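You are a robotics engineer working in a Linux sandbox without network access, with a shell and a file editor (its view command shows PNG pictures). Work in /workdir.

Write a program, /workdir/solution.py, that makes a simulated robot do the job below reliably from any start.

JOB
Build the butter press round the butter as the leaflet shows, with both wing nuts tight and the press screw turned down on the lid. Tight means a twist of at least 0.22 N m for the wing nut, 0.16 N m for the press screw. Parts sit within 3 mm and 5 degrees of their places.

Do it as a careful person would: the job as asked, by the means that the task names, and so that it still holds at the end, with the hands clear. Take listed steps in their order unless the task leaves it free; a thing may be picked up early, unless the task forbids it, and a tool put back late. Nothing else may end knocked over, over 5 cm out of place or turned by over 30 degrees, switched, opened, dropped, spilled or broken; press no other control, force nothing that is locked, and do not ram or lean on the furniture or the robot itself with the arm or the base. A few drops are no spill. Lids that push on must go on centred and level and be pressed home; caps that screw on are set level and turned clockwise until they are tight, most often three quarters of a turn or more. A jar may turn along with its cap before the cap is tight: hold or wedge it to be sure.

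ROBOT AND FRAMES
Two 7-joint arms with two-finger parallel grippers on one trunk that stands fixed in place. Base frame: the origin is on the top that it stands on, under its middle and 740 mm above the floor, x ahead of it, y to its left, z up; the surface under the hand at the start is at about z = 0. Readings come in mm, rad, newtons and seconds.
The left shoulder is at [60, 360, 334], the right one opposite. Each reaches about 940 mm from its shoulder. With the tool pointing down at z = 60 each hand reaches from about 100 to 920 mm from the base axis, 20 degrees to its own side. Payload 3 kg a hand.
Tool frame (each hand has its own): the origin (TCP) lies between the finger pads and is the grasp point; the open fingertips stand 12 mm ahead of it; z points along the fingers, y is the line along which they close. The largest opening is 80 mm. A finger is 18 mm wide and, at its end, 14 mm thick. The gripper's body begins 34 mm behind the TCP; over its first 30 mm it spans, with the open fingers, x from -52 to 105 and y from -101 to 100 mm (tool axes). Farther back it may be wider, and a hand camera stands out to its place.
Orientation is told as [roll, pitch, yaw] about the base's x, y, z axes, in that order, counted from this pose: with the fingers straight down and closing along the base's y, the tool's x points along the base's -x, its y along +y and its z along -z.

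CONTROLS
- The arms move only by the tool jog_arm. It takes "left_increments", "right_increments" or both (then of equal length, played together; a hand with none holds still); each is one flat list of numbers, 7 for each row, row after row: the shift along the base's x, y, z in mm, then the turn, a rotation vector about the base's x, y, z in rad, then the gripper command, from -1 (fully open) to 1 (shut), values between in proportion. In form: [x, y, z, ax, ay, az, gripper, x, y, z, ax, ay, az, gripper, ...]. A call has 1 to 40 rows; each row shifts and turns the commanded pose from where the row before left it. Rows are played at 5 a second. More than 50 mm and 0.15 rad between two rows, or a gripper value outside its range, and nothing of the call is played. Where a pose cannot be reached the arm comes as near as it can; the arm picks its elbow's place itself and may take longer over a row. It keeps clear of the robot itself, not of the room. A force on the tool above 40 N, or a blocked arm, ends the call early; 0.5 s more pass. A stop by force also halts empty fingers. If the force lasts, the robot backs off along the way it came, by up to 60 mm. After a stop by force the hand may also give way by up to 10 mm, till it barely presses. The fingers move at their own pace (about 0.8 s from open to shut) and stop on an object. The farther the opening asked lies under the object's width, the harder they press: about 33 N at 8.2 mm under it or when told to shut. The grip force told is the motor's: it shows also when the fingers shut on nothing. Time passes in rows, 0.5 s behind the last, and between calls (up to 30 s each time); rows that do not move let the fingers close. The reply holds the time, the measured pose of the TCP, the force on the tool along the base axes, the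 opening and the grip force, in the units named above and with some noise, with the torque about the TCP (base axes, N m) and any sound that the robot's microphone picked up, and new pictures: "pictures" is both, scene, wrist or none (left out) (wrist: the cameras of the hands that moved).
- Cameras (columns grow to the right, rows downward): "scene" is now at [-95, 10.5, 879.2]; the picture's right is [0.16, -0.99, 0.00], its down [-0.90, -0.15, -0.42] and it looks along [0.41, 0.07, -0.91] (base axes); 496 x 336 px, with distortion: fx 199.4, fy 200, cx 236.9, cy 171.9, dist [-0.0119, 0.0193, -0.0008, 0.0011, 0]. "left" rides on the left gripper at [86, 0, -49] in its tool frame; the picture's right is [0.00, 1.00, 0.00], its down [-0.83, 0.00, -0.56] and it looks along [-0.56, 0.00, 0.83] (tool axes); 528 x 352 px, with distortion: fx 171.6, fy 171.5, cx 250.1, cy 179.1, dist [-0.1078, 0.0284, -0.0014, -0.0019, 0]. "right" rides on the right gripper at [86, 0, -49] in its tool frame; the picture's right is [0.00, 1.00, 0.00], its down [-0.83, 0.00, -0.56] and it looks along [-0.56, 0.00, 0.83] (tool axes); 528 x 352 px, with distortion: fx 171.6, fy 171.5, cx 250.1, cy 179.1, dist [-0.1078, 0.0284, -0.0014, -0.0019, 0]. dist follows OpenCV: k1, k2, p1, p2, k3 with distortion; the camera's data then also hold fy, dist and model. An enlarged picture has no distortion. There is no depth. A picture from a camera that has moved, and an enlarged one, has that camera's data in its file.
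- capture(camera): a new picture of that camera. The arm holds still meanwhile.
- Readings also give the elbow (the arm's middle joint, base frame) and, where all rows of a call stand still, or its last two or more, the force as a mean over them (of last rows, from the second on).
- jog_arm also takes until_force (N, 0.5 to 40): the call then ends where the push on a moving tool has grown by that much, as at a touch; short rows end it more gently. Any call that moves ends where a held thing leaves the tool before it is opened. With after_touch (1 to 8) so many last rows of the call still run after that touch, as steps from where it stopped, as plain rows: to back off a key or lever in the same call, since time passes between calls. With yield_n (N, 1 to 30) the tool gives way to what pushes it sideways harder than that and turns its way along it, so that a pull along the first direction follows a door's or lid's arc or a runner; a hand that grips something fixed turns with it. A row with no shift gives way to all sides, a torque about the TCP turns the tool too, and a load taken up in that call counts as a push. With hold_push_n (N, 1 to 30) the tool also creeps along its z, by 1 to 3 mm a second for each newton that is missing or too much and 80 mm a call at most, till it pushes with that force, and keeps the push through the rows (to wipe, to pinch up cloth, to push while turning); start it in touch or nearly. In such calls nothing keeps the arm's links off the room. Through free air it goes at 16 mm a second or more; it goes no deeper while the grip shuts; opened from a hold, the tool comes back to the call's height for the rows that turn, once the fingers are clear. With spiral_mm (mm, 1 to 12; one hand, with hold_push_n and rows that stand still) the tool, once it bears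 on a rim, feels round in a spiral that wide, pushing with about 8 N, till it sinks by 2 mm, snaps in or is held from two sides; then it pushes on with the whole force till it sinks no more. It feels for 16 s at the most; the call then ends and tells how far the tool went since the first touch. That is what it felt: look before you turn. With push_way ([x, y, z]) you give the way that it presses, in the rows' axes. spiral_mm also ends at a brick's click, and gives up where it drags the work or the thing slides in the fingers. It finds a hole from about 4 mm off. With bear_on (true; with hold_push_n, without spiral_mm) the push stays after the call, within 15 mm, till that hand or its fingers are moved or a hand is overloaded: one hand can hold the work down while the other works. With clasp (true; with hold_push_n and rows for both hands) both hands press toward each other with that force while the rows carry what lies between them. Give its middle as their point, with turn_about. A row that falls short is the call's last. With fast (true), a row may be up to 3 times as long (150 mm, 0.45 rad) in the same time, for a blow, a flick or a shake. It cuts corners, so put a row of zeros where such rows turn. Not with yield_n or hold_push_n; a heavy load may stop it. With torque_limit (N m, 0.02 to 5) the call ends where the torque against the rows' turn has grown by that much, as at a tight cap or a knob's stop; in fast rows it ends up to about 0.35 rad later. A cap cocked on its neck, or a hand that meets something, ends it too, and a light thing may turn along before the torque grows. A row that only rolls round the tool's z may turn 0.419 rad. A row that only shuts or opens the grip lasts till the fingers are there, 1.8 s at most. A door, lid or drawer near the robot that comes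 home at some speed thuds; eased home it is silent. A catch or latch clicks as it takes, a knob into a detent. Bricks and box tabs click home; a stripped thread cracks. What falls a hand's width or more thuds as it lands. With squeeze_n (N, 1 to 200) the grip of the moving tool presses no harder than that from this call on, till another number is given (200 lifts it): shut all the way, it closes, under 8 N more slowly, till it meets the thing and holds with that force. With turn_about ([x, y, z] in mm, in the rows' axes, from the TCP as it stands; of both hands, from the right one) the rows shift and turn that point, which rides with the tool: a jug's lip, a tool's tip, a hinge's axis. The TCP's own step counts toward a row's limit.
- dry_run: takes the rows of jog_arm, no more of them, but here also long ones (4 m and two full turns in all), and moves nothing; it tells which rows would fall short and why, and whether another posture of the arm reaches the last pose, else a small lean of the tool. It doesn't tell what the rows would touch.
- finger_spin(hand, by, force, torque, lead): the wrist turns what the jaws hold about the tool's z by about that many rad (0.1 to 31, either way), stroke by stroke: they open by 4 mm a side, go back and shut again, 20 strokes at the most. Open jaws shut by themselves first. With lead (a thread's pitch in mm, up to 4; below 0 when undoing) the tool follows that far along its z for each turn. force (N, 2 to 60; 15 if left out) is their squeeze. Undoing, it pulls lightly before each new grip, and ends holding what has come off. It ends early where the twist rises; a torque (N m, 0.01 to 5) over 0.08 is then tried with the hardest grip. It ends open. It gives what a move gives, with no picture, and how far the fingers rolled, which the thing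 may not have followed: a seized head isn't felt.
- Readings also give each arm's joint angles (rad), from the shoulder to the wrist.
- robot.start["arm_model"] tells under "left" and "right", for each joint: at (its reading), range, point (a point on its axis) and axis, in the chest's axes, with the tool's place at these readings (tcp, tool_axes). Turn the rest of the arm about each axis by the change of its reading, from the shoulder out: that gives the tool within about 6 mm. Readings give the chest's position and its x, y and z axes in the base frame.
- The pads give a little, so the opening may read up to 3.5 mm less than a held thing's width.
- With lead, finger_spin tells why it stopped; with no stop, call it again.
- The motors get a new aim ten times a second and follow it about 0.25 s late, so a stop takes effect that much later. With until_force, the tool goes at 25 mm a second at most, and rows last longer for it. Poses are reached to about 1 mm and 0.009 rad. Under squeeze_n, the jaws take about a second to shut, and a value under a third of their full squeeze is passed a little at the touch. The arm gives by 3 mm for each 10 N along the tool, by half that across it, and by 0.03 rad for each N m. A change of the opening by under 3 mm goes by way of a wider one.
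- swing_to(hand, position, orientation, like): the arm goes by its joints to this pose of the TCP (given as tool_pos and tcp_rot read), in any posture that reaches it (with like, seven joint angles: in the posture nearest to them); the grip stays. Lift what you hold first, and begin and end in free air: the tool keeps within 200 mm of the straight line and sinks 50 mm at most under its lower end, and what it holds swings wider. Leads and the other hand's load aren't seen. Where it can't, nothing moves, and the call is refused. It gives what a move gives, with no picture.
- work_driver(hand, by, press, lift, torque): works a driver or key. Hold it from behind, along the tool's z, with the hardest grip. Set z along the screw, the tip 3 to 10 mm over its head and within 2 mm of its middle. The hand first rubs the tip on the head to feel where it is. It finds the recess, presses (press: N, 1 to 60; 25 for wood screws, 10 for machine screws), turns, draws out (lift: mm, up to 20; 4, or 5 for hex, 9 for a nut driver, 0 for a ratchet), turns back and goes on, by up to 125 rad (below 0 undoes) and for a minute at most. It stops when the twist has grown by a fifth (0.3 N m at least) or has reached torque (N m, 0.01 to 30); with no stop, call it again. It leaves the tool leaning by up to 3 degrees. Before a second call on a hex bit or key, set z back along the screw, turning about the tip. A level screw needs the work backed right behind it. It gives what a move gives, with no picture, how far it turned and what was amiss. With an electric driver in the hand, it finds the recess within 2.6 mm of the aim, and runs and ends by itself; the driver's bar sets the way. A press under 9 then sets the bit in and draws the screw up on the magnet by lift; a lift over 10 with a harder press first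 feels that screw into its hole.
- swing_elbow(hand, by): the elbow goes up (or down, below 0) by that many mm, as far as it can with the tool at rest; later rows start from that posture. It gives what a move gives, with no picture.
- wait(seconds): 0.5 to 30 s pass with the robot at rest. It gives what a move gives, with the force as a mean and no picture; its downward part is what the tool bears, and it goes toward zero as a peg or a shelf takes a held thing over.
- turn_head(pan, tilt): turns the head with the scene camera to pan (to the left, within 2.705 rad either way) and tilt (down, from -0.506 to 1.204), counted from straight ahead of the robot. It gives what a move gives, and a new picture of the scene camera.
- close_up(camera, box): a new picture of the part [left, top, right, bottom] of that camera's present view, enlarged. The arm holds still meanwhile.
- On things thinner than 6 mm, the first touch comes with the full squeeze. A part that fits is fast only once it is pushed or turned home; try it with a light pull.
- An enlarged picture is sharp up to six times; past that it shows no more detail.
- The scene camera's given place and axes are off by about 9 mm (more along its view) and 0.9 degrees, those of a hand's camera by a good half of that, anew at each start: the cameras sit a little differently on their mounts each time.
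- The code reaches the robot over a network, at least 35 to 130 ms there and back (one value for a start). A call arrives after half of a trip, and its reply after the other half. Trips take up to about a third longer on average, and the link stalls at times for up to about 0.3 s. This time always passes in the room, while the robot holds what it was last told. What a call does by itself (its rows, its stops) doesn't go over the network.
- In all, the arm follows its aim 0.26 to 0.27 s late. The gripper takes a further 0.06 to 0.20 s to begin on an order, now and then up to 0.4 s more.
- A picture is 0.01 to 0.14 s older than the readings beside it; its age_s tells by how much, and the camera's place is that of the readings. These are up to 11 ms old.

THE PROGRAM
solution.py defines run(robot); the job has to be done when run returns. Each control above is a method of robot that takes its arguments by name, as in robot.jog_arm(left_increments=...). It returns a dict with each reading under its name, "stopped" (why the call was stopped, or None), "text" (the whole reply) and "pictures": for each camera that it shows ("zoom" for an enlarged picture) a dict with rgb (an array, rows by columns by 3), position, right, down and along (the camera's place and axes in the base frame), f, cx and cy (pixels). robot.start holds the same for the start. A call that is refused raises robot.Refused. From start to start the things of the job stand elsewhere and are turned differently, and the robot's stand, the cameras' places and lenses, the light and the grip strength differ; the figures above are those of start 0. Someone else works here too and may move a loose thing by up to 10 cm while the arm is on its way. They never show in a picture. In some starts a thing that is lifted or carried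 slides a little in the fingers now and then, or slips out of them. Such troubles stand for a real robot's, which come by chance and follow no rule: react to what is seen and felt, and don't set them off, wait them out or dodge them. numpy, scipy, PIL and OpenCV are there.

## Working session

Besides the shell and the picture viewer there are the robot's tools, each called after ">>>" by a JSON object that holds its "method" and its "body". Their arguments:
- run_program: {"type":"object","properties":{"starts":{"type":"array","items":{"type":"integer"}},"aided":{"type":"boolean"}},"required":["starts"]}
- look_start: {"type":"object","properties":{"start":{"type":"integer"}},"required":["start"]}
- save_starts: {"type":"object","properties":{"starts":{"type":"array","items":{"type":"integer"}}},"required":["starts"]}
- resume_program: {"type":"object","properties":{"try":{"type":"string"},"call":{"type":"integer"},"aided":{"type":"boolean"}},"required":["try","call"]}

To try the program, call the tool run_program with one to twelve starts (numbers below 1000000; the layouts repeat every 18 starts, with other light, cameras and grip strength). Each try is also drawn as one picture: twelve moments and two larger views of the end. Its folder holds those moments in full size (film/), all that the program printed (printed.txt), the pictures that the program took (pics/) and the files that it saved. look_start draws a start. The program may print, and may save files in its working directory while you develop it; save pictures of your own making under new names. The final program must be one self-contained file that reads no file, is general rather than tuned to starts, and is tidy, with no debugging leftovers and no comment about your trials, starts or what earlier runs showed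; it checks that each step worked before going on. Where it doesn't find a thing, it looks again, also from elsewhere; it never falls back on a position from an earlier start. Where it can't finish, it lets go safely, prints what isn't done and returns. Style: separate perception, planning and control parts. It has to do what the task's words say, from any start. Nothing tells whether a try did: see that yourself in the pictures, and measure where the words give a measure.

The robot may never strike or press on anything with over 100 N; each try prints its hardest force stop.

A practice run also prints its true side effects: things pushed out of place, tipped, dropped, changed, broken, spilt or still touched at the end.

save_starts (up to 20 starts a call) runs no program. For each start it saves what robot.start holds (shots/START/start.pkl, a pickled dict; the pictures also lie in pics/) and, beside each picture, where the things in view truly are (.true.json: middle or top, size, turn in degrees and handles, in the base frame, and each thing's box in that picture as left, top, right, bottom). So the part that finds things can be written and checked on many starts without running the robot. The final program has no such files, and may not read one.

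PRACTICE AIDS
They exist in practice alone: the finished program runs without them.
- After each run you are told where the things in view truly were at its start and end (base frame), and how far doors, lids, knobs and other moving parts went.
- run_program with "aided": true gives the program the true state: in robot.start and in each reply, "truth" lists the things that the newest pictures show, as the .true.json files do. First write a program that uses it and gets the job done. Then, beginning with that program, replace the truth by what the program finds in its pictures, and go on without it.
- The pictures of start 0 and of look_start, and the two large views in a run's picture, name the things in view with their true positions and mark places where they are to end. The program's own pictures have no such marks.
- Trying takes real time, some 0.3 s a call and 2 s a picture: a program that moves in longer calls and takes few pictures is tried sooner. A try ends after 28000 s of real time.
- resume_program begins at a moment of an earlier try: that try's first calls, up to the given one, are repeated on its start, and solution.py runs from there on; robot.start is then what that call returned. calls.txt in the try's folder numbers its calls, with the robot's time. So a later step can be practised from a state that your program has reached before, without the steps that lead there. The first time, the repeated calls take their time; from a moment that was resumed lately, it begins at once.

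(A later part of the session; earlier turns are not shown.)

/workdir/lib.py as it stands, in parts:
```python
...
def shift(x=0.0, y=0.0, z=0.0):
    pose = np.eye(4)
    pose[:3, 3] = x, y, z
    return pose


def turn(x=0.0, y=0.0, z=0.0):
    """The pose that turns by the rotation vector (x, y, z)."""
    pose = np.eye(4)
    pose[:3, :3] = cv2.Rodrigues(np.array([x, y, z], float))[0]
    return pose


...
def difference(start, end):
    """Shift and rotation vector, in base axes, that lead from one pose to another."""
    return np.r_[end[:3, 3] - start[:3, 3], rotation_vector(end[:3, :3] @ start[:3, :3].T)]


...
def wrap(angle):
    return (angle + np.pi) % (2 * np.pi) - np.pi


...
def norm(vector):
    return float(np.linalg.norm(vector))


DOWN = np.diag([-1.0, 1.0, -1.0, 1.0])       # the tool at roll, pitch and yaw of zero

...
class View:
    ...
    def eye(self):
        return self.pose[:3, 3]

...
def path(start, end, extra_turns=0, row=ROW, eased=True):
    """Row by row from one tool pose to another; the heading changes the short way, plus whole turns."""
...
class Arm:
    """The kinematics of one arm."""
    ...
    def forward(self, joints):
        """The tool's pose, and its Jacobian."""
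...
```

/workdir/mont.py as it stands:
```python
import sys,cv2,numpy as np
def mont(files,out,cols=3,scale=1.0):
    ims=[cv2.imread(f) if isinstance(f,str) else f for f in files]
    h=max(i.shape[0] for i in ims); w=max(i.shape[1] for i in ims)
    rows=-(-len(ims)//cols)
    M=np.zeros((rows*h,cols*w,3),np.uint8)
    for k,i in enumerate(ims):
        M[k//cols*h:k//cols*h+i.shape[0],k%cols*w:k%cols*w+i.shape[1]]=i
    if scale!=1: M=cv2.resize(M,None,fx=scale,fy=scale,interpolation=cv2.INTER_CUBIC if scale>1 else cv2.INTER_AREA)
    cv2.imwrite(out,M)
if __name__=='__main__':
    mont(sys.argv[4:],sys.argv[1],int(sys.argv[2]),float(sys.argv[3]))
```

```bash
cd /workdir && cat runs/007_start0/log.txt | sed 's/ at its end/ END/g; s/the tool/tool/g' | cut -c1-420
```

```text
left [598.5 291.7 380. ] err [0.1 0.  0.1 0.  0.  0. ] 
   q [ 0.07 -0.05  0.05  2.    0.    1.19  0.12] 
   m [ 0.07 -0.05  0.05  2.    0.    1.19  0.12] room 1.17
left [440. 500. 380.] err [0.5 0.1 0.  0.  0.  0. ] 
   q [-0.12 -0.48 -0.2   2.42 -0.1   1.2  -0.27] 
   m [-0.12 -0.48 -0.2   2.42 -0.1   1.2  -0.27] room 1.18
right [ 601.9 -206.8  380. ] err [ 0.6  0.5 -0.1  0.   0.   0. ] 
   q [ 0.19  0.01  0.09  1.93 -0.    1.2   0.28] 
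   m [ 0.19  0.02  0.09  1.92 -0.    1.2   0.28] room 1.08
right [ 440. -500.  380.] err [-0.7  0.4  0.   0.   0.   0. ] 
   q [-0.07 -0.48 -0.25  2.42 -0.12  1.2  -0.25] 
   m [-0.07 -0.49 -0.25  2.42 -0.13  1.2  -0.24] room 1.08
left (237, 472) False 0 [('ok', -1.0), ('(row 21: joint 4 END (1 is at the shoulder); short by 19.0 mm and 0.0 rad; another posture of the arm reaches the last pose)', -1.0), ('(row 20: joint 4 END (1 is at the shoulder); short by 28.0 mm and 0.0 rad; another posture of the arm reaches the last pose)', -1.0)]
left (237, 472) False 0.3 [('ok', -1.0), ("(row 22: the arm would meet the robot's body; short by 6.0 mm and 0.0 rad; no clear posture reaches the last pose from here; it does with tool tur", -1.0), ("(row 19: the arm would meet the robot's body; short by 18.0 mm and 0.0 rad; another posture of the arm reaches the last pose)", -1.0)]
left (237, 472) False 0.45 [('ok', 0.02), ("(row 21: the arm would meet the robot's body; short by 4.0 mm and 0.0 rad; no clear posture reaches the last pose from here; it does with tool tur", -1.0), ('(row 20: joint 4, 7 END (1 is at the shoulder); short by 53.0 mm and 0.035 rad; no clear posture reaches the last pose from here; it does with ', -1.0)]
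left (237, 472) False 0.6 [('(row 23: joint 4 END (1 is at the shoulder); short by 25.0 mm and 0.0 rad; no clear posture reaches the last pose from here; it does with the t', -1.0), ("(row 21: the arm would meet the robot's body; short by 28.0 mm and 0.0 rad; no clear posture reaches the last pose from here; it does with tool tu", -1.0), ("(row 20: the arm would meet the robot's body; short by 45.0 mm and 0.0 rad; no
left (237, 472) True 0 [('ok', -1.0), ('(row 30: joint 4 END (1 is at the shoulder); short by 19.0 mm and 0.0 rad; another posture of the arm reaches the last pose)', -1.0), ('(row 28: joint 4 END (1 is at the shoulder); short by 27.0 mm and 0.0 rad; another posture of the arm reaches the last pose)', -1.0)]
left (237, 472) True 0.3 [('ok', -1.0), ('ok', -1.0), ('ok', -1.0)]
left (237, 472) True 0.45 [('ok', 0.12), ('ok', 0.01), ('ok', -0.01)]
left (237, 472) True 0.6 [('ok', 0.31), ('ok', 0.21), ('ok', 0.18)]
left (241, 462) False 0 [('ok', -1.0), ('(row 31: joint 4 END (1 is at the shoulder); short by 21.0 mm and 0.0 rad; another posture of the arm reaches the last pose)', -1.0), ('(row 29: joint 2, 4 END (1 is at the shoulder); short by 28.0 mm and 0.0 rad; another posture of the arm reaches the last pose)', -1.0)]
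left (241, 462) False 0.3 [('ok', 0.08), ('(row 31: joint 4 END (1 is at the shoulder); short by 20.0 mm and 0.0 rad; another posture of the arm reaches the last pose)', -1.0), ("(row 28: the arm would meet the robot's body; short by 16.0 mm and 0.0 rad; another posture of the arm reaches the last pose)", -1.0)]
left (241, 462) False 0.45 [('ok', 0.03), ('(row 32: joint 4 END (1 is at the shoulder); short by 24.0 mm and 0.0 rad; another posture of the arm reaches the last pose)', -1.0), ("(row 29: the arm would meet the robot's body; short by 7.0 mm and 0.0 rad; another posture of the arm reaches the last pose)", -1.0)]
left (241, 462) False 0.6 [('ok', 0.05), ("(row 33: the arm would meet the robot's body; short by 12.0 mm and 0.0 rad; another posture of the arm reaches the last pose)", -1.0), ("(row 31: the arm would meet the robot's body; short by 25.0 mm and 0.0 rad; another posture of the arm reaches the last pose)", -1.0)]
left (241, 462) True 0 [('ok', -1.0), ('(row 20: joint 4 END (1 is at the shoulder); short by 21.0 mm and 0.0 rad; another posture of the arm reaches the last pose)', -1.0), ('(row 38: joint 2, 4 END (1 is at the shoulder); short by 27.0 mm and 0.0 rad; another posture of the arm reaches the last pose)', -1.0)]
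left (241, 462) True 0.3 [('ok', 0.03), ('(row 20: joint 4 END (1 is at the shoulder); short by 8.0 mm and 0.0 rad; another posture of the arm reaches the last pose)', -1.0), ('(row 38: joint 4 END (1 is at the shoulder); short by 11.0 mm and 0.0 rad; another posture of the arm reaches the last pose)', -1.0)]
left (241, 462) True 0.45 [('ok', 0.05), ('(row 22: joint 4 END (1 is at the shoulder); short by 16.0 mm and 0.0 rad; another posture of the arm reaches the last pose)', -1.0), ('(row 21: joint 4 END (1 is at the shoulder); short by 19.0 mm and 0.0 rad; another posture of the arm reaches the last pose)', -1.0)]
left (241, 462) True 0.6 [('ok', 0.12), ('ok', -1.0), ('ok', -1.0)]
left (296, 459) False 0 [('ok', 0.09), ('ok', -1.0), ('(row 32: joint 4 END (1 is at the shoulder); short by 5.0 mm and 0.0 rad; another posture of the arm reaches the last pose)', -1.0)]
left (296, 459) False 0.3 [('ok', 0.3), ('ok', -0.02), ("(row 32: the arm would meet the robot's body; short by 20.0 mm and 0.0 rad; another posture of the arm reaches the last pose)", -1.0)]
left (296, 459) False 0.45 [('ok', 0.25), ('ok', 0.0), ('(row 32: joint 4 END (1 is at the shoulder); short by 19.0 mm and 0.0 rad; another posture of the arm reaches the last pose)', -1.0)]
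left (296, 459) False 0.6 [('ok', 0.24), ('ok', 0.04), ('(row 33: joint 4 END (1 is at the shoulder); short by 11.0 mm and 0.0 rad; another posture of the arm reaches the last pose)', -1.0)]
left (296, 459) True 0 [('ok', -1.0), ('ok', -1.0), ('(row 35: joint 4 END (1 is at the shoulder); short by 5.0 mm and 0.0 rad; another posture of the arm reaches the last pose)', -1.0)]
left (296, 459) True 0.3 [('ok', 0.21), ('ok', -0.01), ('ok', -1.0)]
left (296, 459) True 0.45 [('ok', 0.29), ('ok', 0.11), ('ok', 0.02)]
left (296, 459) True 0.6 [('ok', 0.39), ('ok', 0.24), ('ok', 0.16)]
right (237, 472) False 0 [("(row 14: the arm would meet the robot's body; short by 11.0 mm and 0.017 rad; no clear posture reaches the last pose from here)", -1.0), ("(row 14: the arm would meet the robot's body; short by 11.0 mm and 0.017 rad; no clear posture reaches the last pose from here)", -1.0), ("(row 14: the arm would meet the robot's body; short by 11.0 mm and 0.017 rad; no clear posture reaches the last po
right (237, 472) False 0.3 [('ok', -0.01), ('ok', -0.01), ('ok', -0.01)]
right (237, 472) False 0.45 [('(row 24: the arm would meet the other arm; short by 25.0 mm and 0.105 rad; no clear posture reaches the last pose from here)', 0.39), ('(row 24: the arm would meet the other arm; short by 25.0 mm and 0.105 rad; no clear posture reaches the last pose from here)', 0.5), ('(row 24: the arm would meet the other arm; short by 25.0 mm and 0.105 rad; no clear posture reaches the last pose from
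right (237, 472) False 0.6 [('(row 23: the arm would meet the other arm; short by 21.0 mm and 0.087 rad; no clear posture reaches the last pose from here)', 0.42), ('(row 23: the arm would meet the other arm; short by 21.0 mm and 0.087 rad; no clear posture reaches the last pose from here)', 0.54), ('(row 23: the arm would meet the other arm; short by 21.0 mm and 0.087 rad; no clear posture reaches the last pose from
right (237, 472) True 0 [('(row 17: the arm would meet the other arm; short by 50.0 mm and 0.07 rad; no clear posture reaches the last pose from here)', -1.0), ('(row 17: the arm would meet the other arm; short by 50.0 mm and 0.07 rad; no clear posture reaches the last pose from here)', -1.0), ('(row 17: the arm would meet the other arm; short by 50.0 mm and 0.07 rad; no clear posture reaches the last pose from here)
right (237, 472) True 0.3 [('(row 16: the arm would meet the other arm; short by 59.0 mm and 0.07 rad; no clear posture reaches the last pose from here)', -1.0), ('(row 16: the arm would meet the other arm; short by 59.0 mm and 0.07 rad; no clear posture reaches the last pose from here)', -1.0), ('(row 16: the arm would meet the other arm; short by 59.0 mm and 0.07 rad; no clear posture reaches the last pose from her
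right (237, 472) True 0.45 [('(row 15: the arm would meet the other arm; short by 20.0 mm and 0.017 rad; no clear posture reaches the last pose from here)', -1.0), ('(row 15: the arm would meet the other arm; short by 20.0 mm and 0.017 rad; no clear posture reaches the last pose from here)', -1.0), ('(row 15: the arm would meet the other arm; short by 20.0 mm and 0.017 rad; no clear posture reaches the last pose from
right (237, 472) True 0.6 [('(row 15: the arm would meet the other arm; short by 37.0 mm and 0.052 rad; no clear posture reaches the last pose from here)', -1.0), ('(row 15: the arm would meet the other arm; short by 37.0 mm and 0.052 rad; no clear posture reaches the last pose from here)', -1.0), ('(row 15: the arm would meet the other arm; short by 37.0 mm and 0.052 rad; no clear posture reaches the last pose from 
right (241, 462) False 0 [('(row 31: the arm would meet the other arm; short by 4.0 mm and 0.0 rad; no clear posture reaches the last pose from here)', -1.0), ('(row 31: the arm would meet the other arm; short by 4.0 mm and 0.0 rad; no clear posture reaches the last pose from here)', -1.0), ('(row 31: the arm would meet the other arm; short by 4.0 mm and 0.0 rad; no clear posture reaches the last pose from here)', -1
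right (241, 462) False 0.3 [('ok', -0.0), ('ok', -0.0), ('ok', -0.0)]
right (241, 462) False 0.45 [('ok', -0.01), ('ok', -0.01), ('ok', -0.01)]
right (241, 462) False 0.6 [('ok', -0.01), ('ok', -0.01), ('ok', -0.01)]
right (241, 462) True 0 [('(row 31: the arm would meet the other arm; short by 9.0 mm and 0.017 rad; no clear posture reaches the last pose from here)', -1.0), ('(row 31: the arm would meet the other arm; short by 9.0 mm and 0.017 rad; no clear posture reaches the last pose from here)', -1.0), ('(row 31: the arm would meet the other arm; short by 9.0 mm and 0.017 rad; no clear posture reaches the last pose from here)
right (241, 462) True 0.3 [('(row 29: the arm would meet the other arm; short by 18.0 mm and 0.035 rad; no clear posture reaches the last pose from here)', -1.2), ('(row 29: the arm would meet the other arm; short by 18.0 mm and 0.035 rad; no clear posture reaches the last pose from here)', -1.2), ('(row 29: the arm would meet the other arm; short by 18.0 mm and 0.035 rad; no clear posture reaches the last pose from 
right (241, 462) True 0.45 [('(row 28: the arm would meet the other arm; short by 11.0 mm and 0.017 rad; no clear posture reaches the last pose from here)', -1.63), ('(row 28: the arm would meet the other arm; short by 11.0 mm and 0.017 rad; no clear posture reaches the last pose from here)', -1.63), ('(row 28: the arm would meet the other arm; short by 11.0 mm and 0.017 rad; no clear posture reaches the last pose fr
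right (241, 462) True 0.6 [('(row 28: the arm would meet the other arm; short by 29.0 mm and 0.052 rad; no clear posture reaches the last pose from here)', -1.48), ('(row 28: the arm would meet the other arm; short by 29.0 mm and 0.052 rad; no clear posture reaches the last pose from here)', -1.48), ('(row 28: the arm would meet the other arm; short by 29.0 mm and 0.052 rad; no clear posture reaches the last pose fro
right (296, 459) False 0 [('(row 31: the arm would meet the other arm; short by 26.0 mm and 0.035 rad; no clear posture reaches the last pose from here)', -1.0), ('(row 31: the arm would meet the other arm; short by 26.0 mm and 0.035 rad; no clear posture reaches the last pose from here)', -1.0), ('(row 31: the arm would meet the other arm; short by 26.0 mm and 0.035 rad; no clear posture reaches the last pose from h
right (296, 459) False 0.3 [('(row 26: the arm would meet the other arm; short by 10.0 mm and 0.052 rad; no clear posture reaches the last pose from here; it does with tool tur', -0.03), ('(row 26: the arm would meet the other arm; short by 10.0 mm and 0.052 rad; no clear posture reaches the last pose from here; it does with tool tur', -0.03), ('(row 26: the arm would meet the other arm; short by 10.0 mm and 0.052 ra
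right (296, 459) False 0.45 [('ok', 0.1), ('ok', 0.11), ('ok', 0.12)]
right (296, 459) False 0.6 [('ok', 0.11), ('ok', 0.13), ('ok', 0.14)]
right (296, 459) True 0 [('(row 31: the arm would meet the other arm; short by 25.0 mm and 0.035 rad; no clear posture reaches the last pose from here)', -1.0), ('(row 31: the arm would meet the other arm; short by 25.0 mm and 0.035 rad; no clear posture reaches the last pose from here)', -1.0), ('(row 31: the arm would meet the other arm; short by 25.0 mm and 0.035 rad; no clear posture reaches the last pose from he
right (296, 459) True 0.3 [('(row 29: the arm would meet the other arm; short by 27.0 mm and 0.052 rad; no clear posture reaches the last pose from here)', -1.0), ('(row 29: the arm would meet the other arm; short by 27.0 mm and 0.052 rad; no clear posture reaches the last pose from here)', -1.0), ('(row 29: the arm would meet the other arm; short by 27.0 mm and 0.052 rad; no clear posture reaches the last pose from 
right (296, 459) True 0.45 [('(row 28: the arm would meet the other arm; short by 19.0 mm and 0.035 rad; no clear posture reaches the last pose from here)', -1.0), ('(row 28: the arm would meet the other arm; short by 19.0 mm and 0.035 rad; no clear posture reaches the last pose from here)', -1.0), ('(row 28: the arm would meet the other arm; short by 19.0 mm and 0.035 rad; no clear posture reaches the last pose from
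right (296, 459) True 0.6 [('(row 27: the arm would meet the other arm; short by 6.0 mm and 0.017 rad; no clear posture reaches the last pose from here)', -1.0), ('(row 27: the arm would meet the other arm; short by 6.0 mm and 0.017 rad; no clear posture reaches the last pose from here)', -1.0), ('(row 27: the arm would meet the other arm; short by 6.0 mm and 0.017 rad; no clear posture reaches the last pose from her
left [300.  60. 250.] err [-0.1  0.8  0.3 -0.  -0.   0. ] 
   q [-0.01 -0.59  0.92  2.67  0.58  0.95  1.96] 
   m [-0.01 -0.6   0.92  2.67  0.59  0.96  1.95] room 0.08
left [ 200. -200.  150.] err [ 0.1  0.8  0.4 -0.   0.  -0. ] 
   q [ 0.36  0.62  1.01  2.07 -0.72  0.85  0.3 ] 
   m [ 0.35  0.62  1.02  2.08 -0.72  0.85  0.3 ] room 0.08
left [300.  60. 250.] err [-0.4  0.6  0.   0.  -0.  -0. ] 
   q [ 1.52 -0.67 -0.85  2.92 -1.19  0.42 -2.28] 
   m [-1.28  1.08  1.98  2.89 -1.5   0.87 -2.15] room 0.29
left [300. 470. 150.] err [-0.4   0.3  -0.6   0.    0.    0.01] 
   q [ 0.46 -1.25 -1.54  2.91 -0.94  1.17 -1.49] 
   m [ 1.2  -0.91 -0.74  3.05 -0.88  0.91 -1.93] room -1.00
the arm fell short
left [300. -60. 250.] err [   0.1  -470.5    89.3     0.29    0.37    1.31] 
   q [-1.46 -1.22  1.21  3.03  1.36  1.65 -2.71] 
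   m [ 0.39 -1.23 -1.44  3.1  -1.    1.02 -1.17] room -1.00
left [440. 500. 380.] err [-0.6  1.1 -0.5  0.   0.  -0. ] 
   q [-1.92 -1.37  0.98  2.32  1.01  1.84 -1.23] 
   m [-1.92 -1.37  0.98  2.32  1.01  1.84 -1.24] room 0.01
the arm fell short
right [300.  60. 250.] err [-16.3   65.7  -16.1    0.01  -0.     0.17] 
   q [ 0.63 -0.25  0.31  2.52  0.1   0.87 -0.45] 
   m [ 0.68 -0.09  0.37  2.39  0.04  0.83 -0.48] room 0.62
the arm fell short
right [200. 200. 150.] err [-116.6   206.2  -116.2     0.     -0.      0.18] 
   q [ 0.63 -0.25  0.31  2.52  0.1   0.87 -0.46] 
   m [ 0.86  0.38  0.47  2.11 -0.26  0.7   0.01] room 1.05
the arm fell short
right [300.  60. 250.] err [-15.1   60.   -13.6   -0.21  -0.56   2.39] 
   q [ 1.16 -0.22 -0.2   2.49 -0.08  0.9  -0.53] 
   m [ 0.91 -0.19  0.09  2.71 -0.41  0.14 -2.59] room 0.63
right [ 220. -160.  150.] err [-0.3  0.3 -0.5  0.  -0.  -0. ] 
   q [ 1.14 -0.26 -0.13  2.86 -0.3   1.01 -0.26] 
   m [ 1.12 -0.26 -0.11  2.86 -0.29  1.01 -0.26] room 0.34
the arm fell short
right [300.  60. 250.] err [31.   85.4  38.6   0.05 -0.2  -0.58] 
   q [ 1.09 -0.17 -0.1   2.58  0.08  0.92  0.35] 
   m [ 1.09 -0.08 -0.04  2.39 -0.    0.83  1.05] room 0.35
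right [ 440. -500.  380.] err [-0.7   0.4   0.5   0.01  0.   -0.  ] 
   q [ 0.47 -0.63 -0.69  2.4  -0.41  1.27  0.  ] 
   m [ 0.44 -0.62 -0.68  2.41 -0.39  1.27 -0.01] room 0.52
```

```bash
cd /workdir && cat > tmp/post.py <<'E'
import sys; sys.path.insert(0,'/workdir')
from dv import *
from scipy.optimize import minimize
np.set_printoptions(precision=2,suppress=True,linewidth=200)
st=pickle.load(open('shots/0/start.pkl','rb')); arm=Arm(st['arm_model']['left'],np.array(st['chest position']))
W=np.array([1,1,1,300,300,300]); lo,hi=arm.limits.T
rng=np.random.default_rng(0)
def ik(T,q):
    for i in range(60):
        P,J=arm.forward(q); e=difference(P,T)*W; J=J*W[:,None]
        m=np.minimum(q-lo,hi-q); g=np.where(q-lo<hi-q,1,-1)*np.exp(-m*[1,1,1,2,1,1,0.01]/.2)*.3; g[6]=0
        Ji=J.T@np.linalg.inv(J@J.T+25*np.eye(6)); d=Ji@e+(g-Ji@J@g)*(i<50)
        q=q+d/max(1,np.abs(d).max()/.4); q[:6]=q[:6].clip(lo[:6],hi[:6])
    q[6]=wrap(q[6]+.785)-.785
    return q,norm(e),(np.minimum(q-lo,hi-q)*[1,1,1,2,1,1,1])[:6].min()
for B,yaw,t in (((237,472),-117,0),((241,462),-68,0),((241,462),112,.3)):
  for z in (32,130,220,300):
    T=shift(*B,z)@turn(z=np.radians(yaw))@turn(y=t)@DOWN; S=[]
    for k in range(60):
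        q,e,m=ik(T,rng.uniform(lo,hi))
        if e<1 and all(np.abs(q-s[1]).max()>.6 for s in S): S.append((m,q))
    print(B,t,z)
    for m,q in sorted(S,key=lambda s:-s[0])[:5]: print('   %.2f'%m,q)
E
OMP_NUM_THREADS=1 python tmp/post.py
```

```text
(237, 472) 0 32
   0.38 [-0.68  0.26 -0.19  2.84 -2.29 -0.06 -0.62]
   0.31 [-0.34  0.24  0.12  2.88  2.15 -0.04  1.87]
   0.10 [ 0.69  0.29 -0.76  2.99  1.86  0.21  2.33]
   0.04 [-2.21  0.45  1.06  3.02 -1.83  0.41 -1.38]
   0.03 [ 1.15  0.51 -1.1   3.02  1.83  0.47 -3.8 ]
(237, 472) 0 130
   0.11 [ 0.83 -0.24 -1.21  2.82  2.61 -0.47  1.21]
   0.09 [-2.01 -0.29  1.23  2.83 -2.53 -0.49 -0.24]
   0.09 [ 1.13  0.29 -1.91  2.83 -2.53 -0.49 -0.25]
   0.08 [-2.26  0.3   1.91  2.84  2.51 -0.49  1.34]
(237, 472) 0 220
(237, 472) 0 300
   0.10 [ 1.84  1.47 -2.5   2.99  0.63  1.6  -3.25]
   0.07 [-2.73  1.66  2.38  2.96 -0.78  1.79 -1.77]
   0.07 [ 0.04 -1.39 -0.55  3.   -0.54  1.51 -2.07]
   0.06 [-1.15 -1.39  0.54  3.01  0.53  1.5  -3.13]
   0.00 [ 2.86  1.27  2.86  3.03 -0.27  1.38 -2.35]
(241, 462) 0 32
   0.37 [-0.65  0.25 -0.17  2.85 -2.28 -0.06  0.27]
   0.32 [-0.31  0.24  0.13  2.88  2.19 -0.04 -3.55]
   0.08 [-1.86  0.31  0.83  3.   -1.86  0.24 -0.38]
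   0.07 [-2.25 -0.33  2.26  3.    1.85  0.26 -3.01]
   0.02 [ 1.18  0.49 -1.09  3.02  1.84  0.44 -2.91]
(241, 462) 0 130
   0.09 [ 1.2   0.29 -1.93  2.84 -2.53 -0.49  0.65]
   0.08 [-2.22  0.3   1.92  2.84  2.51 -0.49  2.25]
(241, 462) 0 220
(241, 462) 0 300
   0.09 [ 1.9   1.48 -2.51  2.99  0.63  1.6  -2.34]
   0.08 [-2.71  1.65  2.39  2.96 -0.77  1.78 -0.88]
   0.06 [ 0.08 -1.4  -0.54  3.01 -0.53  1.51 -1.18]
   0.04 [-1.02 -1.35  0.47  3.02  0.46  1.47 -2.15]
(241, 462) 0.3 32
   0.34 [-1.22  0.42  0.13  2.77 -2.3  -0.24 -3.12]
   0.34 [ 1.48 -0.55 -2.1   2.78  2.27 -0.24 -0.99]
   0.06 [ 1.8  -0.45 -2.8   2.7  -2.69 -0.22 -2.66]
   0.03 [ 0.75 -0.65 -2.18  3.02 -1.56  0.38  2.1 ]
   0.03 [ 0.54  0.18 -0.89  3.02  1.58  0.44  0.03]
(241, 462) 0.3 130
   0.06 [ 1.44 -0.09 -2.36  2.76 -2.74 -0.52 -2.48]
   0.03 [-0.5   0.06 -0.46  2.78 -2.59 -0.55 -2.66]
   0.03 [-2.26  0.58  1.65  2.78  2.58 -0.55 -1.26]
   0.03 [ 0.88 -0.58 -1.49  2.78  2.58 -0.55 -1.26]
(241, 462) 0.3 220
(241, 462) 0.3 300
   0.21 [ 1.56  1.41 -2.5   2.93  0.78  1.84  0.52]
   0.12 [-1.18 -1.21  0.36  2.97  0.57  1.57  0.81]
   0.06 [-0.13 -1.35 -0.62  3.01 -0.31  1.42  1.7 ]
   0.04 [ 2.76  1.22  2.76  3.02 -0.06  1.36  1.45]
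```

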